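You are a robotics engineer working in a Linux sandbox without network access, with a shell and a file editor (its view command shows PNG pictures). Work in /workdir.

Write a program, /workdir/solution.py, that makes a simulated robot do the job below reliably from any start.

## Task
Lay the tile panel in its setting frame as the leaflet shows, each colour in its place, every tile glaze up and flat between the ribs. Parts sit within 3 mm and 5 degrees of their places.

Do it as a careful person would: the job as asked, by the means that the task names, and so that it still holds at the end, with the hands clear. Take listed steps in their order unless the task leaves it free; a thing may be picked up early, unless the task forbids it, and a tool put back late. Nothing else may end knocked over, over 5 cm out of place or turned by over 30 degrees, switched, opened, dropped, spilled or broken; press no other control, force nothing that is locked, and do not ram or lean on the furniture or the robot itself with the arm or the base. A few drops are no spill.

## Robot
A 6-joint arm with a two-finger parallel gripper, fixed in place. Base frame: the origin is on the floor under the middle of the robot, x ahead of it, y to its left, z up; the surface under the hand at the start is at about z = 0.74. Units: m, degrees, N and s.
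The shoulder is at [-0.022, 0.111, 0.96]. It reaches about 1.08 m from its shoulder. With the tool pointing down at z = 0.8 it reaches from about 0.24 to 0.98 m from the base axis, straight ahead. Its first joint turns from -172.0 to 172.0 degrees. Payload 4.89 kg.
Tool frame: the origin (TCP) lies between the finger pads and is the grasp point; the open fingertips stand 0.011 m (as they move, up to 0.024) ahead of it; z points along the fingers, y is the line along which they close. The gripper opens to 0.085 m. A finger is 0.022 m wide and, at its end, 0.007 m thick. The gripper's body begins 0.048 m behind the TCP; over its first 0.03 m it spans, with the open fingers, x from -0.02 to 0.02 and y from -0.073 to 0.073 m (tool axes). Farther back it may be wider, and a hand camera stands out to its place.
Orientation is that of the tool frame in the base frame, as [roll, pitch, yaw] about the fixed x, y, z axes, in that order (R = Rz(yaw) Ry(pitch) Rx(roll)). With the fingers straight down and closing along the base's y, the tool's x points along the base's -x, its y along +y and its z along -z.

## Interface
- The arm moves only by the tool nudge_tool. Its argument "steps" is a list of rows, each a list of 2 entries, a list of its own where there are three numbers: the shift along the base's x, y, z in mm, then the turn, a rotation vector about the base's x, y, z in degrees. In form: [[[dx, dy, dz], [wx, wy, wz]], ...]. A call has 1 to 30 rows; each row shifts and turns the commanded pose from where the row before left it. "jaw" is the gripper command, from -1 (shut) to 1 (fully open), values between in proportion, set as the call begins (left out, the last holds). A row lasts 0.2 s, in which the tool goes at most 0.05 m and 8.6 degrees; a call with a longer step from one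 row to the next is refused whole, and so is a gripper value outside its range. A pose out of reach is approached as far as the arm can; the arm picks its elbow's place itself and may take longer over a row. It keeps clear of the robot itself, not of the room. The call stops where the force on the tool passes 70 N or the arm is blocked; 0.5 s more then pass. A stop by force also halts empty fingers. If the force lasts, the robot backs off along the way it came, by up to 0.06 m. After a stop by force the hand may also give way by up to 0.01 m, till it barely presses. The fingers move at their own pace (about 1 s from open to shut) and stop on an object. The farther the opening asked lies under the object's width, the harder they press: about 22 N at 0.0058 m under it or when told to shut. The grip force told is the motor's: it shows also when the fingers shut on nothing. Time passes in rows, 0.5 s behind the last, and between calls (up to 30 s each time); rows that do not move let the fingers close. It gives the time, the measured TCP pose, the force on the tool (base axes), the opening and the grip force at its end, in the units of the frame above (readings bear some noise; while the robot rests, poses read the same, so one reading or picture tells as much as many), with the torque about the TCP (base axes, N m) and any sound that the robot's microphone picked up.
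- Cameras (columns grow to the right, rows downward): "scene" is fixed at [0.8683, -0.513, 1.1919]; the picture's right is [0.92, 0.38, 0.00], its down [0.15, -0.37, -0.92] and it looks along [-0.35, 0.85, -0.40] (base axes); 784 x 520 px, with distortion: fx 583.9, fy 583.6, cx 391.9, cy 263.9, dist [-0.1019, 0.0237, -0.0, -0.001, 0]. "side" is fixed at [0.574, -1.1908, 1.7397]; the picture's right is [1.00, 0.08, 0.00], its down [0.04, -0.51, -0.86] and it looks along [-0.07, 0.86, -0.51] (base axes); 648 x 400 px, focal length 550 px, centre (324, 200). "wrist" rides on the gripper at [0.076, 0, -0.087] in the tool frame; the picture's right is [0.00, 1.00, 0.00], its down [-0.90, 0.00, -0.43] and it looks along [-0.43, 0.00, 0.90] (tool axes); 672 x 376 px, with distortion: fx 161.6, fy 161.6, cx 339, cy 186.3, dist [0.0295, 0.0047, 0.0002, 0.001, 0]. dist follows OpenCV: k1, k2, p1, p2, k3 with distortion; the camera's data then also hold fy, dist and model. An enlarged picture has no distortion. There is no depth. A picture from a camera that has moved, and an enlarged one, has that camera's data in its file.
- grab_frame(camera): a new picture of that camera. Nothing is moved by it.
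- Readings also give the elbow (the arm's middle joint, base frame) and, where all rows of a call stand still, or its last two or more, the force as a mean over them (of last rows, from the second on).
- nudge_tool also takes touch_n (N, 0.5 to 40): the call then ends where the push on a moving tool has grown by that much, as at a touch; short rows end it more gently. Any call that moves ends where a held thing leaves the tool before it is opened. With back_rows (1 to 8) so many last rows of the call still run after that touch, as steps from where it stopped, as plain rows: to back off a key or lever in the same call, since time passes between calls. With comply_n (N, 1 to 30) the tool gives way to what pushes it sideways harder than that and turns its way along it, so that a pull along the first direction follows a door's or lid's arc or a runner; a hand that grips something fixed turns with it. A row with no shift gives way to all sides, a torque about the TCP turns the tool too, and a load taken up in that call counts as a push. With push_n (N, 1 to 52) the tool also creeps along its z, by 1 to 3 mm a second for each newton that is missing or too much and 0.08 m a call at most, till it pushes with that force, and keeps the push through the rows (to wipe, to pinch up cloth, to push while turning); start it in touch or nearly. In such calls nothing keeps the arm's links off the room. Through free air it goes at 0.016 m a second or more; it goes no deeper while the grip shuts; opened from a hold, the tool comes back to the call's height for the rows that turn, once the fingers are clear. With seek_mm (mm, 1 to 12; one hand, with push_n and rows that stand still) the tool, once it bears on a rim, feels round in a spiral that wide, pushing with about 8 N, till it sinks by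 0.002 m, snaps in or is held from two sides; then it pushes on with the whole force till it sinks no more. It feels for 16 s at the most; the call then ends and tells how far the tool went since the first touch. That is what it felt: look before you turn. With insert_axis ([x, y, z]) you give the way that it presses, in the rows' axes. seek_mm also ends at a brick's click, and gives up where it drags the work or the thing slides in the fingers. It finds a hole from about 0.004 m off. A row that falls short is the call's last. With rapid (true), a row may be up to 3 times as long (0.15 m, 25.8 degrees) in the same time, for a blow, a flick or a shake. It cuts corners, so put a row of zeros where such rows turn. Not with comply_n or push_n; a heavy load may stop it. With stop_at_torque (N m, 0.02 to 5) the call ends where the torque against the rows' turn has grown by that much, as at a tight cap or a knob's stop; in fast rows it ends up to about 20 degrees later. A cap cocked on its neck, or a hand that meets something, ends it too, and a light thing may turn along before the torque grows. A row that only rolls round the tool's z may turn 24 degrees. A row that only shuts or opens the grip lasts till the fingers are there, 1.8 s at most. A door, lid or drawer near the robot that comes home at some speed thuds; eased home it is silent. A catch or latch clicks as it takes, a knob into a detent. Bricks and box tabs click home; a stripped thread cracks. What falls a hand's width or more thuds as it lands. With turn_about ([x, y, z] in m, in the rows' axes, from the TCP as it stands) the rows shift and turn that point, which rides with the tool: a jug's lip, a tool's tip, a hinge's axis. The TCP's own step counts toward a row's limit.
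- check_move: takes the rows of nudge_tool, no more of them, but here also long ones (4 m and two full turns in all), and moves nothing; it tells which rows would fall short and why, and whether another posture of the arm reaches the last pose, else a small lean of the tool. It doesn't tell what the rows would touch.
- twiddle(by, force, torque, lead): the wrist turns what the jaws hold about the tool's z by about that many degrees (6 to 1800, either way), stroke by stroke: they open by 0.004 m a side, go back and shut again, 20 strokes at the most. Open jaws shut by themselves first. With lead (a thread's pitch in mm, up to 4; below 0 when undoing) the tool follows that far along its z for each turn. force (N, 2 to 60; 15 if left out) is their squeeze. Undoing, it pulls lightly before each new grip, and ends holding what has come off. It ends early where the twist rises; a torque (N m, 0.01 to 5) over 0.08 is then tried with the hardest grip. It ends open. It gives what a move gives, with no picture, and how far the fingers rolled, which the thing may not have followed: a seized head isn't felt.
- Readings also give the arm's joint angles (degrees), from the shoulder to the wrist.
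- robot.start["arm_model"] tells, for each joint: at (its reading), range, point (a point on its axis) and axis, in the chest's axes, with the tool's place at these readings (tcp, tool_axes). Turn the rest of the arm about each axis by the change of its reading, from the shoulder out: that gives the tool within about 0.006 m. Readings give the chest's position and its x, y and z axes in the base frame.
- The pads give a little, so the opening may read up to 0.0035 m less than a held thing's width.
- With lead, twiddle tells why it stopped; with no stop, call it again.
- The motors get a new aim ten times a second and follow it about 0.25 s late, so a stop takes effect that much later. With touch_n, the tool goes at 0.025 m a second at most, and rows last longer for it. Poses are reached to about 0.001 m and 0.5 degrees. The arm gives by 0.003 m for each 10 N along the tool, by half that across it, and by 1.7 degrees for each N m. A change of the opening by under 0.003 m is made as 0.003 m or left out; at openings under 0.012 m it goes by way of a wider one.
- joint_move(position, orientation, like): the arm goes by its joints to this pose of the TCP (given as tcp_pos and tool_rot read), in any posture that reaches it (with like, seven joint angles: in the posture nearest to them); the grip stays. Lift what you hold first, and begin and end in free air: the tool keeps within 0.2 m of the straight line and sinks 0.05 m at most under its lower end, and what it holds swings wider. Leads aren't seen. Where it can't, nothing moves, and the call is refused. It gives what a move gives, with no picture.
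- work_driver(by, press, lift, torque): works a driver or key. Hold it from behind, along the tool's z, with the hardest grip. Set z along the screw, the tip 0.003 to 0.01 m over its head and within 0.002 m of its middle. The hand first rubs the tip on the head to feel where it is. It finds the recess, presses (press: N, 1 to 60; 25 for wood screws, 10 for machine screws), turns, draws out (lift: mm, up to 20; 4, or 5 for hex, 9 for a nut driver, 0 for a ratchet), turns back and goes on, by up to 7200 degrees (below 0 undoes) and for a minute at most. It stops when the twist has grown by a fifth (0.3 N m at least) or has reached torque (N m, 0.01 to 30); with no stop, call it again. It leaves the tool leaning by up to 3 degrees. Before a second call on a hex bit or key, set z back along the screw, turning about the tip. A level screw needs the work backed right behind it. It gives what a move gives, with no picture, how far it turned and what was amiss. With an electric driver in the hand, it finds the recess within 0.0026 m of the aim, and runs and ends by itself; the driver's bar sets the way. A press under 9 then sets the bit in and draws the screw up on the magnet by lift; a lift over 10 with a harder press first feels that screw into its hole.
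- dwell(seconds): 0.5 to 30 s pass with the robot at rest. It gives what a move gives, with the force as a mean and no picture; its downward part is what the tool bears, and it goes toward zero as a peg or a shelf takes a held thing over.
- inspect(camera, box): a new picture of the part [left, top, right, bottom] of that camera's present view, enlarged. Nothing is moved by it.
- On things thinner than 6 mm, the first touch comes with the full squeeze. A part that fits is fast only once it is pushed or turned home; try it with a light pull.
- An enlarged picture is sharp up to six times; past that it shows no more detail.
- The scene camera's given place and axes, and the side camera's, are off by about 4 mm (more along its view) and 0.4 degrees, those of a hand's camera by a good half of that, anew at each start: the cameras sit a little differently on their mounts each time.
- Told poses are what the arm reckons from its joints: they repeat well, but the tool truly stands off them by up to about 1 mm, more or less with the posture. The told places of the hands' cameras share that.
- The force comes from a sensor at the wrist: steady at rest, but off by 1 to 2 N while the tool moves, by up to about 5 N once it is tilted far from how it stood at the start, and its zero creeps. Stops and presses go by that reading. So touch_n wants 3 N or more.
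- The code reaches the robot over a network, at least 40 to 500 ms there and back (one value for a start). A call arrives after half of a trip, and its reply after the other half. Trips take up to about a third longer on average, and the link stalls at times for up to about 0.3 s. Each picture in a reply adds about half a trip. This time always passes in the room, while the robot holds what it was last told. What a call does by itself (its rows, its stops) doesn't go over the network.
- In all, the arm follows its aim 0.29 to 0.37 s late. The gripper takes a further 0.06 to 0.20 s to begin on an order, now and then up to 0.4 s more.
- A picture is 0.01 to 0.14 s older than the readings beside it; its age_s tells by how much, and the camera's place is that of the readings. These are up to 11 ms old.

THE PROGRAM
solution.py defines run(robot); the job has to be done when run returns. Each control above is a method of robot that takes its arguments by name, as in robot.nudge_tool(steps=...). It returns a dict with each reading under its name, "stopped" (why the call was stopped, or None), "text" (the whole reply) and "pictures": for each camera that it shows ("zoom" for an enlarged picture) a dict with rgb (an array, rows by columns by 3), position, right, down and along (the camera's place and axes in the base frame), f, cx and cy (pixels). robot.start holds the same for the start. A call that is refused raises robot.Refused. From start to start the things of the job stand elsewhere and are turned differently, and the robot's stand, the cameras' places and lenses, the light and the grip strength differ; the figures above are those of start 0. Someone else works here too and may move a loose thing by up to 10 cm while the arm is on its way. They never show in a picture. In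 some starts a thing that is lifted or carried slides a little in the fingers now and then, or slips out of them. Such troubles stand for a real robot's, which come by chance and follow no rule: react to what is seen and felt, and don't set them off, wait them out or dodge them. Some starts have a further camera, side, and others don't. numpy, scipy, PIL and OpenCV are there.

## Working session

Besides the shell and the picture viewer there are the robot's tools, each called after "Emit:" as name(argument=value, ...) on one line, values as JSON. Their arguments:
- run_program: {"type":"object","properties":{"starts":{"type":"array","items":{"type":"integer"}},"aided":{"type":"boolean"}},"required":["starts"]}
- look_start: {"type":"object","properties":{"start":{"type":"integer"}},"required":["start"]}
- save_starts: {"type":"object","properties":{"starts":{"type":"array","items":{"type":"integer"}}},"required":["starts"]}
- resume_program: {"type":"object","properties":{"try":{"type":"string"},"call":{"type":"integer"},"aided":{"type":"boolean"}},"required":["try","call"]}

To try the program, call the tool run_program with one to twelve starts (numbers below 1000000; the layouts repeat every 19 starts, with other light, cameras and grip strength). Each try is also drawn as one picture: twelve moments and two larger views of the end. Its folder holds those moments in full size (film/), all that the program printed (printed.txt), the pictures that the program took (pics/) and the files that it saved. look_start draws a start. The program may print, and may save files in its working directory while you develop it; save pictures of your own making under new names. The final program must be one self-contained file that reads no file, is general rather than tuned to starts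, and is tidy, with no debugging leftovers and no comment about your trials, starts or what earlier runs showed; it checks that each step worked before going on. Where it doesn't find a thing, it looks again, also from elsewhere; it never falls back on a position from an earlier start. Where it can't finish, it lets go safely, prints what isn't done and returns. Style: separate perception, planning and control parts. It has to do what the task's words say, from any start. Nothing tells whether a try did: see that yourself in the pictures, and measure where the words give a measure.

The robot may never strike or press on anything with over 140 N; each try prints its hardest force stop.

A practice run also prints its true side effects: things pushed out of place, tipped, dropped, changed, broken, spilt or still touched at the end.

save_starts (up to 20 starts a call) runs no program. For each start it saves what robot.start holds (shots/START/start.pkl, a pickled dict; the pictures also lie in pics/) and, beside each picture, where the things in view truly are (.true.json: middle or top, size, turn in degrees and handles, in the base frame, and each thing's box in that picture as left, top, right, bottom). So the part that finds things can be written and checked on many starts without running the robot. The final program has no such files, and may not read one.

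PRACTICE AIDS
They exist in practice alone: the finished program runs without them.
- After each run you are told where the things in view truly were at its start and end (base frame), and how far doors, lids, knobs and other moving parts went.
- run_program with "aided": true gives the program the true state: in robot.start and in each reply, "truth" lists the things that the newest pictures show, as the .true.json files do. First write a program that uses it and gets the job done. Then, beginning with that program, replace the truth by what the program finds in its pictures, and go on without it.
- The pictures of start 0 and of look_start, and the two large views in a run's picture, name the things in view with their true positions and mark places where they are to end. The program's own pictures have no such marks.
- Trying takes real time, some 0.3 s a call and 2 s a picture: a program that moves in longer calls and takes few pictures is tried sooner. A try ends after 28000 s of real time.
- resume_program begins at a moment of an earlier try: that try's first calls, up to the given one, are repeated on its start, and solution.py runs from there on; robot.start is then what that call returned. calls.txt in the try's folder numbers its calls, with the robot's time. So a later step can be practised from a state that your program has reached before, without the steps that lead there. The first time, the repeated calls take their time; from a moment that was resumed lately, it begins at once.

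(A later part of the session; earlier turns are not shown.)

```bash
cd /workdir && sed -n 60,560p solution.py
```

```text
@dataclass(frozen=True, eq=False)
class Pose:
    """A rigid placement: position p, and the axes as the columns of R."""
    p: np.ndarray
    R: np.ndarray

    @staticmethod
    def flat(x, y, z, yaw=0.0):
        return Pose(np.array([x, y, z], float), spin("z", yaw))

    @staticmethod
    def step(values):
        """From a shift and a rotation vector in radians."""
        return Pose(np.array(values[:3], float), Rotation.from_rotvec(values[3:6]).as_matrix())

    def __matmul__(self, other):
        return Pose(self.apply(other.p), self.R @ other.R)

    def inverse(self):
        return Pose(-self.p @ self.R, self.R.T)

    def apply(self, points):
        return np.asarray(points) @ self.R.T + self.p

    def local(self, points):
        return (np.asarray(points) - self.p) @ self.R

    @property
    def yaw(self):
        return np.degrees(np.arctan2(self.R[1, 0], self.R[0, 0]))

    @property
    def tilt(self):
        return np.degrees(np.arccos(min(1.0, abs(self.R[2, 2]))))


@dataclass(frozen=True, eq=False)
class Tile:
    """A tile, or the place for one. Its own x runs along its length."""
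    shape: str
    pose: Pose
    votes: tuple = ()    # the colours it was seen to have, the newest first

    @property
    def colour(self):
        return max(self.votes, key=self.votes.count, default="")

    @property
    def half(self):
        return np.array([*SHAPES[self.shape], TILE_THICK]) / 2

    @property
    def kind(self):
        return f"{self.colour} {self.shape}"

    @property
    def symmetry(self):
        return 180.0 if self.shape == "long" else 90.0

    @property
    def on_bench(self):
        """Whether it lies flat on the bench itself."""
        return self.corners[:, 2].max() < TILE_THICK + 0.0015

    def top_points(self, inset=0.0, count=5):
        """A grid over the upper face."""
        x, y = (np.linspace(inset - h, h - inset, count) for h in self.half[:2])
        return self.pose.apply([(a, b, self.half[2]) for a in x for b in y])

    def surroundings(self, near, far):
        """Points on the ground under it that lie between near and far from its sides."""
        points = self.top_points(inset=-far, count=25) - TILE_THICK * UP
        return points[(self.gap(points) > near) & (self.gap(points) <= far)]

    @property
    def corners(self):
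        return self.pose.apply(list(itertools.product(*zip(-self.half, self.half))))

    def gap(self, points):
        """How far outside the tile's footprint the points lie; below zero inside it."""
        return box_gap(self.pose.local(points)[..., :2], self.half[:2])

    def clearance(self, points):
        """How far beside or above the tile the points lie."""
        return np.maximum(self.gap(points), self.pose.local(points)[..., 2] - self.half[2])

    def apart(self, other):
        """The largest distance between matching corners, seen from above."""
        turn = abs(wrap(self.pose.yaw - other.pose.yaw, self.symmetry))
        return np.linalg.norm((self.pose.p - other.pose.p)[:2]) + np.radians(turn) * self.half[0]

    def overlaps(self, other, depth=0.006):
        return min(self.gap(other.top_points()).min(), other.gap(self.top_points()).min()) < -depth


def box_gap(points, half):
    outside = np.abs(points) - half
    return np.linalg.norm(np.maximum(outside, 0), axis=-1) + np.minimum(outside.max(axis=-1), 0)


def make_place(colour, column, row, columns, rows):
    x, y = (column + (columns - COLUMNS) / 2) * PITCH, (row + (rows - ROWS) / 2) * PITCH
    pose = Pose.flat(x, y, FLOOR_Z + TILE_THICK / 2, 90.0 if rows >= columns else 0.0)
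    return Tile("long" if columns * rows == 2 else "square", pose, (colour,))


STEPS = [[make_place(*entry) for entry in step] for step in LEAFLET]
PLACES = [place for step in STEPS for place in step]


def rib_samples():
    """Points along the bright beads on top of the ribs, and the directions across them."""
    owner = np.zeros((COLUMNS, ROWS), int)
    for index, (_, column, row, columns, rows) in enumerate(itertools.chain(*LEAFLET)):
        owner[column:column + columns, row:row + rows] = index
    points, across = [], []
    for (i, j), share in itertools.product(np.ndindex(COLUMNS, ROWS), (0.22, 0.41, 0.59, 0.78)):
        if i + 1 < COLUMNS and owner[i, j] != owner[i + 1, j]:
            points.append((i + 1, j + share))
            across.append((1.0, 0.0, 0.0))
        if j + 1 < ROWS and owner[i, j] != owner[i, j + 1]:
            points.append((i + share, j + 1))
            across.append((0.0, 1.0, 0.0))
    points = (np.array(points) - (COLUMNS / 2, ROWS / 2)) * PITCH
    return np.c_[points, np.full(len(points), BEAD_Z)], np.array(across)


RIB_POINTS, RIB_ACROSS = rib_samples()
RIM_POINTS = np.array([(*(FRAME_HALF - 0.003) * np.roll((side, along), axis), RIB_Z)
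                       for axis in (0, 1) for side in (-1, 1) for along in np.linspace(-1, 1, 40)])

# ======================================================================================
# The hand's shape (tool coordinates)
# ======================================================================================

MAX_OPENING, FINGER_HALF_WIDTH, FINGER_THICK = 0.085, 0.011, 0.0075


def fingertip(opening):
    """How far ahead of the TCP the fingers end; they swing forward as they close."""
    return np.sqrt(0.057 ** 2 - (opening / 2 - 0.0056) ** 2) - 0.0325


def finger_points(opening, side):
    tip = fingertip(opening)
    return np.array([(x, side * (opening / 2 + y), tip - z)
                     for x in np.linspace(-FINGER_HALF_WIDTH, FINGER_HALF_WIDTH, 5)
                     for y in (0.0, FINGER_THICK) for z in (0.0, 0.006, 0.012)])


def tip_points(opening):
    return np.vstack([finger_points(opening, side) for side in (-1, 1)])


def linkage_points(opening, side):
    tip = fingertip(opening)
    return np.array([(sign * x, side * y, z) for sign in (-1, 1) for x, y, z in (
        (0.012, opening / 2, tip - 0.010), (0.012, opening / 2 + 0.011, tip - 0.010),
        (0.020, opening / 2 - 0.002, tip - 0.040), (0.020, opening / 2 + 0.024, tip - 0.040),
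        (0.020, 0.060 + 0.15 * opening, -0.060), (0.020, 0.0, -0.050))])


BODY_POINTS = np.array(
    [(r * np.cos(a), r * np.sin(a), z) for r, z in ((0.040, -0.09), (0.042, -0.17), (0.050, -0.26))
     for a in np.radians(np.arange(0, 360, 30))]
    + [(x, y, z) for y in (-0.016, 0.016) for x, z in (
        (-0.057, -0.080), (-0.057, -0.120), (0.065, -0.090), (0.088, -0.080), (0.100, -0.105))])


def hand_points(opening):
    return np.vstack([tip_points(opening), linkage_points(opening, -1), linkage_points(opening, 1),
                      BODY_POINTS])


# ======================================================================================
# Perception
# ======================================================================================

# From log RGB to tones: lightness, warmth (red over blue) and greenness.
TONE_MATRIX = np.array([[1 / 3, 1 / 3, 1 / 3], [0.7, 0.0, -0.7], [-0.5, 1.0, -0.5]], np.float32)


def told_camera(picture):
    axes = np.array([picture["right"], picture["down"], picture["along"]], float).T
    return Pose(np.array(picture["position"], float), Rotation.from_matrix(axes).as_matrix())


class View:
    """An undistorted picture and its camera's pose. Tones are NaN where nothing can be seen."""

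    def __init__(self, picture, pose):
        self.pose = pose
        self.K = np.array([[picture["f"], 0, picture["cx"]], [0, picture["f"], picture["cy"]], [0, 0, 1]])
        logs = np.log(np.asarray(picture["rgb"], np.float32) + 12)
        self.tones = cv2.GaussianBlur(logs @ TONE_MATRIX.T, (0, 0), 0.7)

    def hide(self, points):
        """Blanks the outline of a convex thing in front of the camera."""
        mask = np.zeros(self.tones.shape[:2], np.uint8)
        pixels = np.clip(self.project(points), -20000, 20000).astype(np.int32)
        cv2.fillConvexPoly(mask, cv2.convexHull(pixels), 1)
        self.tones[cv2.dilate(mask, np.ones((5, 5), np.uint8)) > 0] = np.nan

    def project(self, points):
        image = self.pose.local(points) @ self.K.T
        return image[..., :2] / np.maximum(image[..., 2:], 1e-4)

    def sample(self, points):
        points = np.asarray(points)
        pixels = self.project(points).reshape(-1, points.shape[-2], 2).astype(np.float32)
        tones = cv2.remap(self.tones, pixels, None, cv2.INTER_LINEAR, borderValue=(np.nan,) * 3)
        return tones.reshape(points.shape)

    def plan(self, plane, size, cell):
        """The tones on a plane, around its origin: columns run along its x, rows along its y."""
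        corner = plane.apply([-(size[0] - 1) / 2 * cell, -(size[1] - 1) / 2 * cell, 0.0])
        axes = np.c_[plane.R[:, :2] * cell, corner - self.pose.p]
        matrix = self.K @ self.pose.R.T @ axes
        tones = cv2.warpPerspective(self.tones, matrix, size, borderValue=(np.nan,) * 3,
                                    flags=cv2.INTER_LINEAR | cv2.WARP_INVERSE_MAP)
        depth = matrix[2, 0] * np.arange(size[0]) + matrix[2, 1] * np.arange(size[1])[:, None]
        tones[depth + matrix[2, 2] <= 0] = np.nan
        return tones


def plan_point(plane, size, cell, row, column):
    return plane.apply([(column - (size[0] - 1) / 2) * cell, (row - (size[1] - 1) / 2) * cell, 0.0])


def shifted(image, columns, rows):
    """Each pixel takes the value found that far from it."""
    matrix = np.array([[1, 0, columns], [0, 1, rows]], np.float32)
    return cv2.warpAffine(image, matrix, image.shape[1::-1], flags=cv2.INTER_LINEAR | cv2.WARP_INVERSE_MAP)


def mean_box(image, columns, rows):
    return cv2.blur(image, (int(columns) | 1, int(rows) | 1), borderType=cv2.BORDER_CONSTANT)


def robust_solve(jacobian, offsets, prior, noise):
    """Least squares that discounts outliers, given the likely size of each unknown and each error."""
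    solution = np.zeros(jacobian.shape[1])
    for spread in (8, 4, 2, 1.5, 1.5):
        weights = 1 / (1 + ((offsets - jacobian @ solution) / (spread * noise)) ** 2) / noise ** 2
        normal = jacobian.T @ (jacobian * weights[:, None]) + np.diag(1 / np.square(prior))
        solution = np.linalg.solve(normal, jacobian.T @ (weights * offsets))
    return solution


def peak_offsets(scores, offsets):
    """For each row of scores, where its peak lies, to a fraction of a step, and its index."""
    best = np.clip(scores.argmax(axis=1), 1, len(offsets) - 2)
    low, mid, high = (scores[np.arange(len(best)), best + k] for k in (-1, 0, 1))
    fraction = np.clip((high - low) / np.maximum(2 * (2 * mid - low - high), 1e-9), -1, 1)
    return offsets[best] + fraction * (offsets[1] - offsets[0]), best


# ---- the frame -------------------------------------------------------------------------

def frame_guesses(view, middle, span, heights, count):
    """Poses of dark rectangles of the frame's size on a lighter ground, the likeliest first."""
    cell = 0.005
    size = (int(span / cell),) * 2
    half, strip = FRAME_HALF / cell, 0.008 / cell
    found = []
    for z, yaw in itertools.product(heights, range(0, 180, 3)):
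        plane = Pose.flat(middle[0], middle[1], z + RIB_Z, yaw)
        light = view.plan(plane, size, cell)[..., 0]
        seen = np.isfinite(light).astype(np.float32)
        light = np.nan_to_num(light)
        contrasts = []
        for axis, box in ((0, (1, 1.8 * half[1])), (1, (1.8 * half[0], 1))):
            offset = np.eye(2)[axis]
            valid = shifted(seen, *offset * strip) * shifted(seen, *-offset * strip) > 0.99
            rise = (shifted(light, *offset * strip) - shifted(light, *-offset * strip)) * valid
            rise = mean_box(np.clip(rise, -0.8, 0.8), *box)
            contrasts += [sign * shifted(rise, *sign * offset * half) for sign in (-1, 1)]
        score = np.min(contrasts, axis=0) + np.mean(contrasts, axis=0)
        row, column = np.unravel_index(score.argmax(), score.shape)
        x, y, _ = plan_point(plane, size, cell, row, column)
        found.append((score[row, column], Pose.flat(x, y, z, yaw)))
    guesses = []
    for score, pose in sorted(found, key=lambda item: -item[0]):
        if score > 0.4 and all(np.linalg.norm(pose.p - other.p) > 0.15 for other in guesses):
            guesses.append(pose)
    return guesses[:count]


def sight_ribs(view, frame, reach):
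    """Finds the beads within reach of where a frame at this pose has them.

    Returns their indices and, in the camera's coordinates, the planes of sight that hold them."""
    points, along = frame.apply(RIB_POINTS), np.cross(RIB_ACROSS, UP) @ frame.R.T
    across = unit(np.cross(along, points - view.pose.p))
    step = RIB_WIDTH / 10
    offsets = np.arange(-reach - RIB_WIDTH, reach + RIB_WIDTH, step)
    lines = points[:, None] + offsets[:, None] * across[:, None]
    profiles = np.mean([view.sample(lines + t * along[:, None])[..., 0]
                        for t in np.linspace(-0.003, 0.003, 5)], axis=0)
    slope = np.nan_to_num(ndimage.gaussian_filter1d(profiles, 1.5, axis=1, order=1))
    rise, fall = np.maximum(slope[:, :-10], 0), np.maximum(-slope[:, 10:], 0)
    found, best = peak_offsets(np.sqrt(rise * fall), offsets[5:-5])
    strength = np.minimum(rise, fall)[np.arange(len(best)), best]
    indices = np.nonzero(strength > 0.025)[0]
    rays = points + found[:, None] * across - view.pose.p
    return indices, unit(np.cross(along, rays))[indices] @ view.pose.R


def rib_errors(camera, frame, sighting):
    indices, planes = sighting
    return np.sum(camera.local(frame.apply(RIB_POINTS[indices])) * planes, axis=1)


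def fit_frame(view, guess):
    """Refines a frame's pose on its beads. Returns it and the share of them that it explains."""
    frame, errors = guess, np.zeros(0)
    for reach in (0.014, 0.008, 0.003, 0.002):
        sighting = sight_ribs(view, frame, reach)
        if len(sighting[0]) < 20:
            return guess, 0.0
        fit = optimize.least_squares(
            lambda v, start=frame, seen=sighting: rib_errors(
                view.pose, start @ Pose.step([v[0], v[1], v[2], 0, 0, v[3]]), seen),
            np.zeros(4), loss="soft_l1", f_scale=0.0004, x_scale=0.001, gtol=None)
        frame, errors = frame @ Pose.step([*fit.x[:3], 0, 0, fit.x[3]]), fit.fun
    allowed = 0.0005 + 0.001 * np.linalg.norm(view.pose.p - frame.p)
    return frame, np.sum(np.abs(errors) < allowed) / len(RIB_POINTS)


def locate_frame(view, middle, span, heights):
    """The frame's pose, or None. The ribs prove that it is the frame and tell which side is FRONT."""
    fits = [fit_frame(view, guess @ Pose.flat(0, 0, 0, turn))
            for z in heights for guess in frame_guesses(view, middle, span, [z], 1)
            for turn in (0, 180)]
    frame, share = max(fits, key=lambda fit: fit[1], default=(None, 0.0))
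    return frame if share > 0.55 else None


def calibrate(views, touched):
    """Corrects the frame's pose, now near the origin, and the mount of the hand's camera.

    touched is a point on the frame's floor that the fingers felt: it ties heights to them.
    Returns the two corrections and the typical error that is left, and moves the views to match."""
    told = [view.pose for view in views]
    prior = np.array([0.003] * 3 + [0.006] * 3)
    values, frame = np.zeros(12), Pose.flat(0, 0, 0)
    for reach in (0.008, 0.003, 0.0015):
        sightings = [sight_ribs(view, Pose.flat(0, 0, 0), reach) for view in views]

        def errors(v, seen=sightings):
            placed, mounted = Pose.step(v[:6]), Pose.step(v[6:])
            ribs = [rib_errors(camera @ mounted, placed, one) for camera, one in zip(told, seen)]
            height = placed.local(touched)[2] - FLOOR_Z
            level = np.repeat(0.2 * v[3:5], 20)
            return np.concatenate(ribs + [np.full(20, height), level, 0.0002 * v[6:] / prior])

        fit = optimize.least_squares(errors, values, loss="soft_l1", f_scale=0.0003,
                                     x_scale=0.001, gtol=None)
        values, frame, mount = fit.x, Pose.step(fit.x[:6]), Pose.step(fit.x[6:])
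        for view, camera in zip(views, told):
            view.pose = frame.inverse() @ camera @ mount
    ribs = np.abs(fit.fun[:sum(len(indices) for indices, _ in sightings)])
    return frame, mount, np.median(ribs) if len(ribs) > 20 * len(views) else np.inf


# ---- tiles -----------------------------------------------------------------------------

EDGE_FAINT, EDGE_CLEAR = 0.01, 0.04    # change of tone per millimetre


def edge_evidence(slope):
    """From 0 for no edge toward 1 for a very strong one."""
    excess = np.maximum(slope - EDGE_FAINT, 0)
    return excess / (excess + EDGE_CLEAR)


def edge_maps(tones):
    """For a plan with 1 mm cells: evidence of edges across its columns, and across its rows."""
    slopes = []
    for order in ((1, 0), (0, 1)):
        slope = cv2.Sobel(tones, cv2.CV_32F, *order, scale=1 / 8)
        slopes.append(np.nan_to_num(np.sqrt(cv2.transform(slope * slope, np.ones((1, 3))))))
    return [edge_evidence(slopes[axis] - slopes[1 - axis]) for axis in (0, 1)]


def tile_guesses(view, palette, middle, span, support=0.0, threshold=0.25):
    """Yields outlines of tiles that lie level at the height support, the best first."""
    cell = 0.001
    size = (int(span / cell),) * 2
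    ramp = (np.arange(size[0]) - (size[0] - 1) / 2) * cell
    found = []
    for yaw in np.arange(0, 90, 3.0):
        planes = [Pose.flat(middle[0], middle[1], support + z, yaw)
                  for z in (TILE_BEVEL, TILE_THICK - TILE_BEVEL / 2)]
        plans = [view.plan(plane, size, cell) for plane in planes]
        foot, top = map(edge_maps, plans)
        wood = palette.is_wood(plans[1]).astype(np.float32)
        eye = planes[0].local(view.pose.p)
        sides = {}
        for axis, sign in itertools.product((0, 1), (-1, 1)):
            # A side that faces the camera shows its foot, any other its top.
            facing = np.expand_dims(sign * (eye[axis] - ramp) > 0, axis)
            slack = np.ones((1, 3) if axis == 0 else (3, 1), np.uint8)
            sides[axis, sign] = cv2.dilate(np.where(facing, foot[axis], top[axis]), slack)
        for shape, turn in (("long", 0), ("long", 90), ("square", 0)):
            extent = np.array(SHAPES[shape][::-1 if turn else 1]) / cell
            evidence = []
            for (axis, sign), side in sides.items():
                box = np.where(np.arange(2) == axis, 1, extent - 6)
                evidence.append(shifted(mean_box(side, *box), *np.eye(2)[axis] * sign * extent / 2))
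            clutter = mean_box(np.maximum(*top), *extent - 12) + 2 * mean_box(wood, *extent - 4)
            score = (np.min(evidence, axis=0) + np.mean(evidence, axis=0)) / 2 - clutter
            peaks = (score > threshold) & (score == cv2.dilate(score, np.ones((15, 15), np.uint8)))
            found += [(score[peak], shape, yaw + turn, planes[0], peak) for peak in zip(*np.nonzero(peaks))]
    guesses = []
    for _, shape, yaw, plane, peak in sorted(found, key=lambda item: -item[0]):
        x, y, _ = plan_point(plane, size, cell, *peak)
        tile = Tile(shape, Pose.flat(x, y, support + TILE_THICK / 2, yaw))
        if all(tile.shape != other.shape or tile.apart(other) > 0.008 for other in guesses):
            guesses.append(tile)
            yield tile


def own_outline(half, eyes):
    """In a tile's own coordinates, for each eye: points on its silhouette, the directions along
    and across the silhouette there, and the side that each point belongs to."""
    core = half - TILE_BEVEL
    rim = []
    for side, (axis, sign) in enumerate(itertools.product((0, 1), (-1, 1))):
        stretch = core[1 - axis] - 0.005
        rim += [(sign * np.eye(3)[axis], np.eye(3)[1 - axis], t, side)
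                for t in np.linspace(-stretch, stretch, int(stretch / 0.0035) + 1)]
    normal, along, t, sides = map(np.array, zip(*rim))
    # A side that faces the eye shows its foot, any other its top.
    level = np.where(eyes @ normal.T > np.abs(normal) @ core, -1, 1)[..., None] * UP
    points = (normal + level) * core + t[:, None] * along
    across = unit(np.cross(along, points - eyes[..., None, :]))
    across *= np.sign(np.sum(across * (normal + level), axis=-1, keepdims=True))
    return points + TILE_BEVEL * across, along, across, sides


def outline(tile, eye):
    points, along, across, sides = own_outline(tile.half, tile.pose.local(eye))
    return tile.pose.apply(points), along @ tile.pose.R.T, across @ tile.pose.R.T, sides


def edge_profiles(view, points, along, across, reach):
    """The change of tone per millimetre on short lines across the given edges."""
    step = 0.00015
    offsets = np.arange(-reach - 4 * step, reach + 4.5 * step, step)
    lines = points[:, None] + offsets[:, None] * across[:, None]
    tones = np.mean([view.sample(lines + t * along[:, None])
                     for t in np.linspace(-0.003, 0.003, 7)], axis=0)
    slope = ndimage.gaussian_filter1d(tones, 1.3, axis=1, order=1, mode="nearest")
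    return offsets, np.linalg.norm(slope, axis=2) * 0.001 / step


LEVEL_PRIOR = (0.004, 0.004, 1e-6, 1e-6, 1e-6, 0.08)


def fit_tile(views, tile, prior=LEVEL_PRIOR, reaches=(0.003, 0.0015, 0.001, 0.001)):
    """Fits a tile's silhouette to the edges in the views.

    prior: how far it may shift (m) and turn (rad) on its own axes. Returns the tile and, for
    each side, the share of its visible length that lies on an edge (NaN if hidden)."""
    start, total = tile.pose, np.zeros(6)
    for reach in reaches:
        parts = []
        for view in views:
            points, along, across, side = outline(tile, view.pose.p)
            offsets, slopes = edge_profiles(view, points, along, across, reach)
            seen = np.isfinite(slopes).all(axis=1)
            slopes = np.nan_to_num(slopes)
            found, best = peak_offsets(slopes * np.exp(-0.5 * (offsets / reach) ** 2), offsets)
            local, normal = tile.pose.local(points), across @ tile.pose.R
            # A tile's foot is blurred by its shadow and its own side, so it counts for less.
            doubt = np.where(local[:, 2] < 0, 2.0, 1.0)
            pixel = np.linalg.norm(points - view.pose.p, axis=1) / view.K[0, 0]
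            parts.append([column[seen] for column in (
                np.c_[normal, np.cross(local, normal)], found, side, doubt, pixel,
                slopes[np.arange(len(best)), best] > EDGE_CLEAR)])
        rows, misses, sides, doubt, pixel, good = map(np.concatenate, zip(*parts))
        noise = doubt[good] * reach / 6
        change = robust_solve(rows[good], (misses + rows @ total)[good], prior, noise) - total
        total = total + change
        tile = replace(tile, pose=start @ Pose.step(total))
    on_edge = good & (np.abs(misses - rows @ change) < doubt * np.clip(pixel, 0.0005, 0.0008))
    return tile, np.array([on_edge[sides == k].mean() if np.any(sides == k) else np.nan
                           for k in range(4)])


def best_matches(views, tile, turns, shifts, penalties, count, slack=0.0005):
    """Of the tile turned about its middle and then shifted in all these ways, those most on edges.

    Returns pairs of a score and a tile."""
    axes = turns @ tile.pose.R
    by_side = []
    for view in views:
        points, _, across, sides = own_outline(tile.half, (view.pose.p - tile.pose.p) @ axes)
        points, across = ((vectors @ axes.transpose(0, 2, 1))[:, None] for vectors in (points, across))
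```

```bash
cd /workdir && sed -n 560,1100p solution.py
```

```text
        points, across = ((vectors @ axes.transpose(0, 2, 1))[:, None] for vectors in (points, across))
        points = points + tile.pose.p + shifts[:, None]
        change = view.sample(points + slack * across) - view.sample(points - slack * across)
        evidence = edge_evidence(np.nan_to_num(np.linalg.norm(change, axis=-1)) / 2)
        by_side.append([evidence[..., sides == k].mean(axis=-1) for k in range(4)])
    by_side = np.mean(by_side, axis=0)
    scores = by_side.mean(axis=0) + 0.5 * by_side.min(axis=0) - penalties
    matches = []
    for turn, shift in zip(*np.unravel_index(np.argsort(-scores, axis=None)[:30 * count], scores.shape)):
        match = replace(tile, pose=Pose(tile.pose.p + shifts[shift], axes[turn]))
        if all(np.abs(match.corners - other.corners).max() > 0.0022 for _, other in matches):
            matches.append((scores[turn, shift], match))
        if len(matches) == count:
            break
    return matches


def likeness(view, tile):
    """How well a view bears a tile out: edges all round it and none across its face."""
    def evidence(points, along, across, reach):
        slopes = edge_profiles(view, points, along, across, reach)[1][:, 4:-4]
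        return edge_evidence(np.nan_to_num(slopes))

    points, along, across, sides = outline(tile, view.pose.p)
    border = evidence(points, along, across, 0.0002).max(axis=1)
    border = [border[sides == k].mean() for k in range(4)]
    lines = 0.0
    for axis in (0, 1):
        spots = np.outer((-0.7, -0.35, 0.0, 0.35, 0.7), tile.half * np.eye(3)[1 - axis]) + tile.half[2] * UP
        along, across = (np.tile(tile.pose.R[:, k], (5, 1)) for k in (1 - axis, axis))
        inside = evidence(tile.pose.apply(spots), along, across, tile.half[axis] - 0.003)
        lines = max(lines, np.sort(inside, axis=0)[1].max())
    return np.mean(border) + 0.5 * np.min(border) - 0.3 * lines


def find_in_hand(view, tool, held):
    """Measures a held tile, which may have slid or pivoted between the pads; None if it isn't seen.

    Both held and the result are in tool coordinates."""
    def fit(guess, shift, turn):
        own = np.abs(held.pose.R.T)
        return fit_tile([view], guess, np.r_[own @ shift, own @ turn], (0.0012, 0.001, 0.001))

    expected = replace(held, pose=tool @ held.pose)
    pitches = np.arange(-30, 31, 2.0)
    turns = Rotation.from_rotvec(np.outer(pitches, tool.R[:, 1]), degrees=True).as_matrix()
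    slides = np.array([(x, 0.0, z) for x in range(-16, 17) for z in range(-4, 7)]) / 1000
    penalties = 0.004 * np.abs(pitches)[:, None] + np.abs(slides) @ [5.0, 0.0, 12.0]
    fits = [fit(expected, (0.001, 0.0005, 0.0001), (0.0005, 0.0005, 0.003))]
    fits += [fit(guess, (0.001, 0.0005, 0.0005), (0.001, 0.01, 0.005))
             for _, guess in best_matches([view], expected, turns, slides @ tool.R.T, penalties, 12)]
    scores = [likeness(view, tile) - 10 * np.abs(tile.corners - expected.corners).max() for tile, _ in fits]
    scores[0] += 0.1
    tile, sides = fits[int(np.argmax(scores))]
    return replace(tile, pose=tool.inverse() @ tile.pose) if np.mean(sides) > 0.6 else None


def face_tones(view, tile):
    """The tones seen on a tile's upper face."""
    tones = view.sample(tile.top_points(inset=0.005, count=9))
    return tones[np.isfinite(tones[:, 0])]


class Palette:
    """Tells wood and glazes apart, by comparison with the bench and the neutral frame."""

    def __init__(self, view):
        ribs = view.sample(RIB_POINTS)
        ring = [(x, sign * (FRAME_HALF[1] + y), 0.0) for x in np.linspace(-0.13, 0.13, 30)
                for y in (0.014, 0.022) for sign in (-1, 1)]
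        self.neutral = np.nanmedian(ribs, axis=0)[1:]
        self.wood = np.nanmedian(view.sample(ring), axis=0)[1:] - self.neutral

    def woodiness(self, tones):
        """About 1 for the bench's hue and 0 for a neutral one."""
        return (tones[..., 1:] - self.neutral) @ self.wood / (self.wood @ self.wood)

    def greenness(self, tones):
        return tones[..., 2] - self.neutral[1]

    def is_wood(self, tones):
        return (self.woodiness(tones) > 0.62) & (self.greenness(tones) < self.wood[1] + 0.12)

    def is_green(self, face):
        """Glare whitens part of a face, so its greener part counts."""
        return np.percentile(self.greenness(face), 65) > 0.13

    def is_floor(self, views, tile):
        """Whether what looks like a tile on the frame is as dark as its rim, and so an empty place."""
        over = []
        for view in views:
            face, rim = face_tones(view, tile), view.sample(RIM_POINTS)[:, 0]
            if len(face) and np.isfinite(rim).any() and not self.is_green(face):
                over.append(np.median(face[:, 0]) - np.nanpercentile(rim, 40))
        return bool(over) and on_frame(tile.pose.p) and np.median(over) < 0.22

    def is_gone(self, view, tile):
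        """Whether bare bench shows where the tile lay."""
        face = face_tones(view, tile)
        return len(face) > 20 and self.is_wood(face).mean() > 0.4

    def glaze(self, view, tile):
        """The colour of a tile on the bench, or None if it shows no glaze or no bench round it."""
        face, around = face_tones(view, tile), view.sample(tile.surroundings(0.003, 0.028))
        wood = self.is_wood(around)
        if len(face) < 30 or self.is_wood(face).mean() > 0.1 or wood.mean() < 0.1:
            return None
        if self.is_green(face):
            return "green"
        return "white" if np.median(face[:, 0]) - np.median(around[wood, 0]) > 0.2 else "grey"


def on_frame(points, margin=0.0):
    return box_gap(np.asarray(points)[..., :2], FRAME_HALF) < margin


def on_rib(points):
    """Whether points over the frame are over a rib or the rim, and not over a place."""
    return np.min([place.gap(points) for place in PLACES], axis=0) > 0.0008


def find_loose_tiles(view, palette, middle, span):
    """The tiles that lie flat on the bench in a square of this span."""
    found = []
    for guess in tile_guesses(view, palette, middle, span):
        if on_frame(guess.top_points(), -0.003).any() or not palette.glaze(view, guess):
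            continue
        tile, sides = fit_tile([view], guess)
        colour = palette.glaze(view, tile)
        if colour and np.all(sides >= 0.3) and sides.mean() >= 0.6:
            found.append((sides.mean() + 0.3 * (tile.shape == "long"), replace(tile, votes=(colour,))))
    tiles = []
    for _, tile in sorted(found, key=lambda item: -item[0]):
        if not any(tile.overlaps(other) for other in tiles):
            tiles.append(tile)
    return tiles


def merge_tiles(known, found):
    """Brings known tiles up to date with those just found. A square may be half of a long tile."""
    tiles = list(known)
    for new in found:
        rivals = [old for old in tiles if old.overlaps(new)]
        if new.shape == "square" and any(old.shape == "long" for old in rivals):
            continue
        same = [old for old in rivals if old.shape == new.shape and old.apart(new) < 0.008]
        tiles = [old for old in tiles if old not in rivals]
        tiles.append(replace(new, votes=new.votes + (same[0].votes if same else ())))
    return tiles


def ground_heights(points, tiles):
    """How high the bench, the frame or one of the tiles stands under each point."""
    heights = np.where(on_frame(points), np.where(on_rib(points), RIB_Z, FLOOR_Z), 0.0)
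    for tile in tiles:
        heights = np.maximum(heights, (tile.gap(points) < -0.001) * (tile.pose.p[2] + tile.half[2]))
    return heights


def headroom(tile, others):
    """The least gap between a tile's underside and what is under it; below zero where they cut."""
    underside = tile.top_points(inset=0.003, count=40) - TILE_THICK * tile.pose.R[:, 2]
    near = [other for other in others if np.linalg.norm(other.pose.p - tile.pose.p) < 0.09]
    return np.min(underside[:, 2] - ground_heights(underside, near))


def lies_flat(tile, others):
    """Whether a roughly measured tile lies on the bench alone: level, or with nothing to prop it up."""
    points = tile.top_points(count=9)
    propped = on_frame(points, BRACKET_THICK).any() or any(other.gap(points).min() < 0 for other in others)
    return tile.on_bench or (tile.pose.tilt < 10 and not propped)


def stray_guesses(views, palette, middle, span):
    """Rough poses of whatever looks like a tile, at any height and tilt, the best first."""
    tilts = np.array([(a, b, 0.0) for a in range(-35, 36, 5) for b in range(-16, 17, 4)])
    penalties = 0.002 * np.abs(tilts).sum(axis=1)[:, None]
    matches = []
    for view, support in itertools.product(views, (0.002, 0.009, 0.016)):
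        guesses = (guess for guess in tile_guesses(view, palette, middle, span, support, 0.1)
                   if not palette.is_floor([view], guess))
        for guess in itertools.islice(guesses, 30):
            turns = Rotation.from_rotvec(tilts @ guess.pose.R.T, degrees=True).as_matrix()
            sight = guess.pose.p - view.pose.p
            rises = np.outer(np.linspace(-0.004, 0.004, 5), sight / sight[2])
            matches += best_matches(views, guess, turns, rises, penalties, 2, 0.001)
    return [tile for _, tile in sorted(matches, key=lambda match: -match[0])]


def find_strays(views, palette, middle, span, known):
    """What may be a tile besides the known ones, lying on anything and at any tilt; the likeliest first."""
    resting = (guess for guess in stray_guesses(views, palette, middle, span)
               if abs(headroom(guess, known)) < 0.004)
    found = []
    for guess in itertools.islice(resting, 40):
        tile, sides = fit_tile(views, guess, (0.002,) * 3 + (0.05,) * 3, (0.002, 0.0012, 0.001))
        rests = abs(headroom(tile, known)) < 0.0025
        if rests and np.all(sides > 0.5) and not palette.is_floor(views, tile):
            found.append((sides.mean() + np.mean([likeness(view, tile) for view in views]), tile))
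    strays = []
    for score, tile in sorted(found, key=lambda item: -item[0]):
        if score > 1.85 and all(tile.apart(other) > 0.008 for other in strays):
            strays.append(tile)
    return strays


def wrong_colours(view, palette):
    """The places of the finished panel that do not show their colour."""
    faces = [face_tones(view, place) for place in PLACES]
    light = np.array([np.median(face[:, 0]) if len(face) else np.nan for face in faces])
    between = np.mean([np.nanmedian(light[[place.colour == colour for place in PLACES]])
                       for colour in ("white", "grey")])
    seen = ["green" if len(face) and palette.is_green(face) else "white" if value > between else "grey"
            for face, value in zip(faces, light)]
    return [place for place, colour in zip(PLACES, seen) if colour != place.colour]


class BenchMap:
    """Where the bare bench has been seen. Whatever else stands on or behind it is an obstacle."""

    CELL, SIZE = 0.002, (800, 400)
    END_ROOM = 0.07    # how far the hand may stand out over the bench's ends

    def __init__(self):
        self.plane = Pose.flat(0, 0, 0)
        x, y = ((np.arange(n) - (n - 1) / 2) * self.CELL for n in self.SIZE)
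        self.grid = np.stack([*np.meshgrid(x, y), np.zeros(self.SIZE[::-1])], axis=-1)
        self.bare = on_frame(self.grid, 0.012)
        self.left, self.right = -np.inf, np.inf
        self.low = self.tall = self.inside = None

    def add(self, view, palette, tiles):
        """Takes in a view and the tiles found in it. Returns those with bench on opposite sides,
        which those printed on the leaflet have not."""
        wood = palette.is_wood(view.plan(self.plane, self.SIZE, self.CELL))
        near = np.linalg.norm(self.grid[..., :2] - view.pose.p[:2], axis=-1) < 1.6 * view.pose.p[2]
        self.bare |= wood & near
        bench = (self._bench() | self.bare & (self.grid[..., 0] > self.right)).astype(np.float32)
        tiles = [tile for tile in tiles if self._flanked(tile, bench) > 0.5]
        for tile in tiles:
            corners = np.vstack([tile.top_points(-0.005, 2) - [0, 0, z] for z in (0, TILE_THICK)])
            shadow = view.pose.p + (corners - view.pose.p) / (1 - corners[:, 2:] / view.pose.p[2])
            patch = np.zeros(self.bare.shape, np.uint8)
            cv2.fillConvexPoly(patch, cv2.convexHull(self._cells(shadow).astype(np.int32)), 1)
            self.bare |= patch > 0
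        self._derive()
        return [tile for tile in tiles if tile.pose.p[0] > self.left]

    def _cells(self, points):
        return np.asarray(points)[..., :2] / self.CELL + (np.array(self.SIZE) - 1) / 2

    def _distances(self, blocked):
        out, into = (cv2.distanceTransform(mask.astype(np.uint8), cv2.DIST_L2, 5)
                     for mask in (~blocked, blocked))
        return (out - into) * self.CELL

    def _opened(self, mask, width):
        disc = cv2.getStructuringElement(cv2.MORPH_ELLIPSE, (int(width / self.CELL) | 1,) * 2)
        return cv2.morphologyEx(mask.astype(np.uint8), cv2.MORPH_OPEN, disc) > 0

    def _bench(self):
        """What is bare and of one piece with the ground under the frame."""
        labels, _ = ndimage.label(self._opened(self.bare, 0.006))
        return labels == labels[self.SIZE[1] // 2, self.SIZE[0] // 2]

    def _flanked(self, tile, bench):
        """The share of bench on the poorer of two opposite sides, for the better pair of sides."""
        points = tile.surroundings(0.005, 0.02)
        shares, local = self.lookup(bench, points), tile.pose.local(points)
        return max(min(shares[sign * local[:, axis] > tile.half[axis]].mean() for sign in (-1, 1))
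                   for axis in (0, 1))

    def _derive(self):
        bench, opened = self._bench(), self._opened
        x, y = self.grid[..., 0], self.grid[..., 1]
        band, gaps = np.abs(y[:, 0]) < FRAME_HALF[1], np.where(bench, np.nan, x)
        left = np.percentile(np.nanmax(np.where(x < 0, gaps, np.nan)[band], axis=1), 90) + 0.006
        right = np.percentile(np.nanmin(np.where(x > 0, gaps, np.nan)[band], axis=1), 10) - 0.006
        self.left, self.right = left, right
        front = max(y[bench].min(), -FRAME_HALF[1] - 0.045) + 0.004
        within = (x > left) & (x < right) & (y > front)
        beyond = (x < left - self.END_ROOM) | (x > right + self.END_ROOM)
        unknown = ~bench & (y > front)
        self.low = self._distances(opened(unknown & (within | (x > right + 0.015)), 0.008))
        self.tall = self._distances(opened(~opened(bench, 0.02) & (y > front) & (within | beyond), 0.05))
        self.inside = self._distances(~(bench & within))

    def lookup(self, field, points):
        cells = self._cells(points)
        return ndimage.map_coordinates(field, [cells[..., 1], cells[..., 0]], order=1, mode="nearest")


# ======================================================================================
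# Planning
# ======================================================================================

LAYING_DEPTH = 0.0048    # how far the fingertips reach down the sides of a tile that is to be laid
GRIP_DEPTHS = (0.0036, LAYING_DEPTH, 0.0085)
CARRY_Z = 0.023          # a carried tile's underside
TRAVEL_Z = 0.045         # empty fingertips
RELEASE = 0.003          # how far each finger draws back to let go
PROBE_OPENING = 0.018    # the fingers' opening when they feel for a surface or press on it
MAX_HEADING = 135.0
LEANS = (0.0, 10.0, 20.0, 28.0, 35.0, 41.0, 46.0, 50.0)
ASKEW_COSTS = {45.0: 0.5, -15.0: 1.0, 15.0: 1.0, -30.0: 4.0, 30.0: 4.0}
LOW_THINGS_Z = 0.03
LANE_Y = -0.03           # on this line the hand can turn freely in front of the leaflet
UPRIGHT = spin("z", -90) @ spin("x", 180)


@dataclass(frozen=True, eq=False)
class Stance:
    """A tool pose, told by how it differs from the upright hand.

    At heading 0 the camera is on the FRONT side. A lean brings that side down, a roll one finger."""
    p: np.ndarray
    heading: float = 0.0
    roll: float = 0.0
    lean: float = 0.0

    @staticmethod
    def of(pose):
        return Stance(pose.p, *Rotation.from_matrix(pose.R @ UPRIGHT.T).as_euler("ZYX", degrees=True))

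    @property
    def angles(self):
        return np.array([self.heading, self.roll, self.lean])

    @property
    def pose(self):
        return Pose(self.p, spin("z", self.heading) @ spin("y", self.roll) @ spin("x", self.lean) @ UPRIGHT)

    def moved(self, shift):
        return replace(self, p=self.p + shift)

    def toward(self, other, share):
        angles = self.angles + share * (other.angles - self.angles)
        return Stance(self.p + share * (other.p - self.p), *angles)

    def lowest(self, points):
        """The height of the lowest of these points, given in tool coordinates."""
        return self.pose.apply(points)[:, 2].min()

    def lifting(self, points, z):
        """This stance at the height that puts the lowest of the points at z."""
        return self.moved((z - self.lowest(points)) * UP)


class Reach:
    """Tells whether the arm can take a tool pose in its present posture (base coordinates)."""

    MIN_BEND, JOINT_MARGIN = 12.0, 8.0

    def __init__(self, start):
        model = start["arm_model"]
        chest = Pose(np.array(start["chest position"]), np.array(start["chest axes"]).T)
        joints = [i for i, axis in enumerate(model["axis"]) if np.any(axis)]
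        foot, shoulder, elbow, wrist, _, flange = chest.apply(np.array(model["point"])[joints])
        axes = np.array(model["axis"])[joints] @ chest.R.T
        hinge, tcp = axes[1], chest.apply(model["tcp"])
        centre = flange + axes[5] * ((wrist - flange) @ axes[5])
        upper, fore = (np.linalg.norm(np.cross(b - a, hinge))
                       for a, b in ((shoulder, elbow), (elbow, wrist)))
        self.shoulder = np.array([foot[0], foot[1], shoulder[2]])
        self.stretch = (upper + fore) * np.cos(np.radians(self.MIN_BEND / 2))
        self.sideways = (centre - foot) @ hinge
        self.wrist_link = np.linalg.norm(np.cross(centre - wrist, hinge))
        self.hand_length = np.linalg.norm(tcp - centre)
        self.roll_limit = model["range"][joints[5]][1] - self.JOINT_MARGIN

    def allows(self, pose):
        pointing = pose.R[:, 2]
        centre = pose.p - self.hand_length * pointing - self.shoulder
        radius = np.linalg.norm(centre[:2])
        if radius < self.sideways + 0.15:
            return False
        bearing = np.arctan2(centre[1], centre[0]) - np.arcsin(self.sideways / radius)
        hinge = np.array([-np.sin(bearing), np.cos(bearing), 0.0])
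        inward = np.cross(hinge, pointing)
        if np.linalg.norm(inward) < 0.5:
            return False
        inward = unit(inward)
        wrist = centre - self.sideways * hinge + self.wrist_link * inward
        roll = np.degrees(np.arctan2(-inward @ pose.R[:, 1], inward @ pose.R[:, 0]))
        return np.linalg.norm(wrist) < self.stretch and abs(roll) < self.roll_limit


@dataclass(frozen=True, eq=False)
class Grasp:
    stance: Stance
    width: float    # from side to side of the tile
    span: float     # what the fingers must straddle: more than the width if they come askew
    cost: float
    direct: bool    # the tile can go straight into the frame as it is held
    opening: float = MAX_OPENING

    @property
    def above(self):
        """The stance from which the open hand goes straight down."""
        rise = TRAVEL_Z - self.stance.lowest(tip_points(self.opening))
        return self.stance.moved(max(rise, 0.03) * UP)


def shortfall(clearance, wanted):
    return max(0.0, wanted - clearance) / wanted


class Planner:
    """Chooses grasps, resting places and routes that keep the hand clear of things."""

    def __init__(self, reach, panel, bench):
        self.reach, self.panel, self.bench = reach, panel, bench
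        self.failed = []    # the stances of grasps that did not work

    def reachable(self, stance):
        return abs(stance.heading) <= MAX_HEADING and self.reach.allows(self.panel @ stance.pose)

    def workable(self, stance):
        return self.reachable(stance) and self.reachable(stance.moved(0.04 * UP))

    def tall_clearance(self, points):
        return self.bench.lookup(self.bench.tall, points).min()

    def low_clearance(self, points, tiles):
        """The least distance to the frame with its brackets, to tiles and to other low things."""
        points = points[points[:, 2] < points[:, 2].min() + LOW_THINGS_Z + 0.01]
        z, corner = points[:, 2], np.abs(points[:, :2]) - FRAME_HALF - BRACKET_THICK + BRACKET_ARM / 2
        frame = np.minimum(box_gap(points[:, :2], FRAME_HALF), box_gap(corner, BRACKET_ARM / 2))
        gaps = [np.maximum(frame, z - RIB_Z),
                np.maximum(self.bench.lookup(self.bench.low, points), z - LOW_THINGS_Z)]
        return np.min(gaps + [tile.clearance(points) for tile in tiles])

    def pinches(self, tile, turns):
        """Every pinch in reach, this far off square to the tile, with its cost apart from clearances."""
        for quarter, turn, lean in itertools.product(range(4), turns, LEANS):
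            length, width = 2 * tile.half[:2][::-1 if quarter % 2 else 1]
            cosine, sine = np.abs(spin("z", turn)[0, :2])
            span = min(width * cosine + length * sine, (width + 0.04 * sine) / cosine)
            if span > TILE_LENGTH:
                continue
            direct = lean == turn == 0 and width == TILE_WIDTH and tile.on_bench
            depths = GRIP_DEPTHS[:2] if direct else [depth for depth in GRIP_DEPTHS if depth > lean / 7000]
            hand = Stance(np.zeros(3), 90.0 + 90 * quarter + turn, lean=lean)
            forward = spin("z", hand.heading - turn) @ [0.0, 1.0, 0.0]
            pad = hand.pose.apply(finger_points(width, 1) * [1, 0, 1])
            play = (length - width) / 2 if turn else length / 2 - 0.01
            for depth, slide in itertools.product(depths, np.unique(np.linspace(-play, play, 9))):
                touching = pad[pad[:, 2] < pad[:, 2].min() + depth - 0.001].mean(axis=0)
                spot = slide * forward - touching
                spot[2] = tile.half[2] - depth - pad[:, 2].min()
                stance = Stance.of(tile.pose @ hand.moved(spot).pose)
                failures = sum(np.linalg.norm(stance.p - other.p) < 0.006
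                               and abs(stance.heading - other.heading) < 10 for other in self.failed)
                cost = ((0 if direct else 3 + lean / 20 + (depth < max(depths))) + ASKEW_COSTS.get(turn, 0)
                        + 2 * (depth < LAYING_DEPTH) + (slide / 0.018) ** 2 + abs(stance.heading) / 300
                        + 1.5 * failures)
                if self.workable(stance):
                    yield Grasp(stance, width, span, cost, direct)

    def best_grasp(self, tile, others):
        """The cheapest grasp with room for the hand, square to the tile or else askew; or None."""
        near = [other for other in others
                if other is not tile and np.linalg.norm(other.pose.p - tile.pose.p) < 0.2]
        return (self.cheapest(self.pinches(tile, (0.0,)), near)
                or self.cheapest(self.pinches(tile, ASKEW_COSTS), near))

    def cheapest(self, grasps, tiles):
        best = None
        for grasp in sorted(grasps, key=lambda one: one.cost):
            if best and grasp.cost >= best.cost:
                break
            for margin in (0.005, 0.0035, 0.0022):
                opening = min(grasp.span + 2 * margin, MAX_OPENING)
                points = grasp.stance.pose.apply(hand_points(opening))
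                low, tall = self.low_clearance(points, tiles), self.tall_clearance(points)
                cost = (grasp.cost + 3 * shortfall(low, 0.003) + 4 * shortfall(tall, 0.012)
                        + 2 * shortfall((opening - grasp.span) / 2, 0.005))
                if (low > 0.0005 and tall > -0.004 and points[:, 2].min() > 0.001
                        and (best is None or cost < best.cost)):
                    best = replace(grasp, opening=opening, cost=cost)
        return best

    def fits_on_bench(self, tile, others, room):
        body = tile.top_points(count=7) * [1, 1, 0]
        return (self.bench.lookup(self.bench.inside, body).min() > room / 2
                and self.low_clearance(body, others) > room)

    def viewpoint(self, target, heading):
        """An upright stance in reach from which the camera sees target between the open fingers."""
        for back in np.arange(0.0, 0.25, 0.02):
            z = TRAVEL_Z + fingertip(TILE_WIDTH) + 0.8 * back
            stance = Stance(np.array([target[0], target[1], z]), heading)
            stance = stance.moved(back * stance.pose.R[:, 0])
            clear = self.tall_clearance(stance.pose.apply(hand_points(MAX_OPENING))) > 0.003
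            if clear and self.reachable(stance):
                return stance
        return None

    def overlook(self, x, y, z):
        """A stance from which the fingers hide little of the bench, as near to x, y as is in reach."""
        stance = Stance(np.array([x, y, z]), lean=15.0)
        home = unit((self.panel.local(self.reach.shoulder) - stance.p) * [1, 1, 0])
        drawn = (stance.moved(back * home) for back in np.arange(0, 0.5, 0.02))
        return next((one for one in drawn if self.reachable(one)), stance)

    def resting_stance(self, now, held, opening, tiles):
        """Where to set the held tile down so that an upright hand can take it again, or None."""
        level = Stance.of(Pose.flat(0, 0, TILE_THICK / 2) @ held.pose.inverse())
        spots = itertools.product(np.arange(-0.42, 0.421, 0.015), np.arange(-0.09, 0.121, 0.015))
        options = sorted(
            (np.linalg.norm(spot - now.p[:2]) + 0.5 * abs(spot[1] - LANE_Y) + abs(turn) / 900, spot, turn)
            for spot in spots for turn in (0.0, 45.0, -45.0) if not on_frame(spot, 0.03))
        for wanted in (0.016, 0.008, 0.003):
            for _, spot, heading in options:
                tile = replace(held, pose=Pose.flat(*spot, TILE_THICK / 2, heading - level.heading))
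                stance = Stance.of(tile.pose @ held.pose.inverse())
                points = stance.pose.apply(hand_points(opening))
                if (self.workable(stance) and self.fits_on_bench(tile, tiles, wanted)
                        and self.low_clearance(points, tiles) > 0.002
                        and self.tall_clearance(points) > 0.01):
                    again = self.best_grasp(tile, tiles)
                    if again and again.direct:
                        return stance
        return None

    def laying_stance(self, now, held, place, laid):
        """The stance that puts the held tile exactly in its place, turned the handiest way."""
        def cost(stance):
            tall = self.tall_clearance(stance.pose.apply(hand_points(TILE_WIDTH)))
            return (10 * (not self.workable(stance)) + 2 * (abs(stance.heading) > 100)
                    + 0.5 * (release_rise(stance, laid) > 0) + 0.6 * shortfall(tall, 0.01)
                    + abs(stance.heading - now.heading) / 250 + abs(stance.heading) / 300)

        return min((Stance.of(place.pose @ Pose.flat(0, 0, 0, turn) @ held.pose.inverse())
                    for turn in np.arange(0, 360, place.symmetry)), key=cost)

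    def route(self, start, goal, opening):
        """Waypoints to goal: straight if that is clear, else by way of the lane."""
        points = hand_points(opening)

        def clearance(stance):
```

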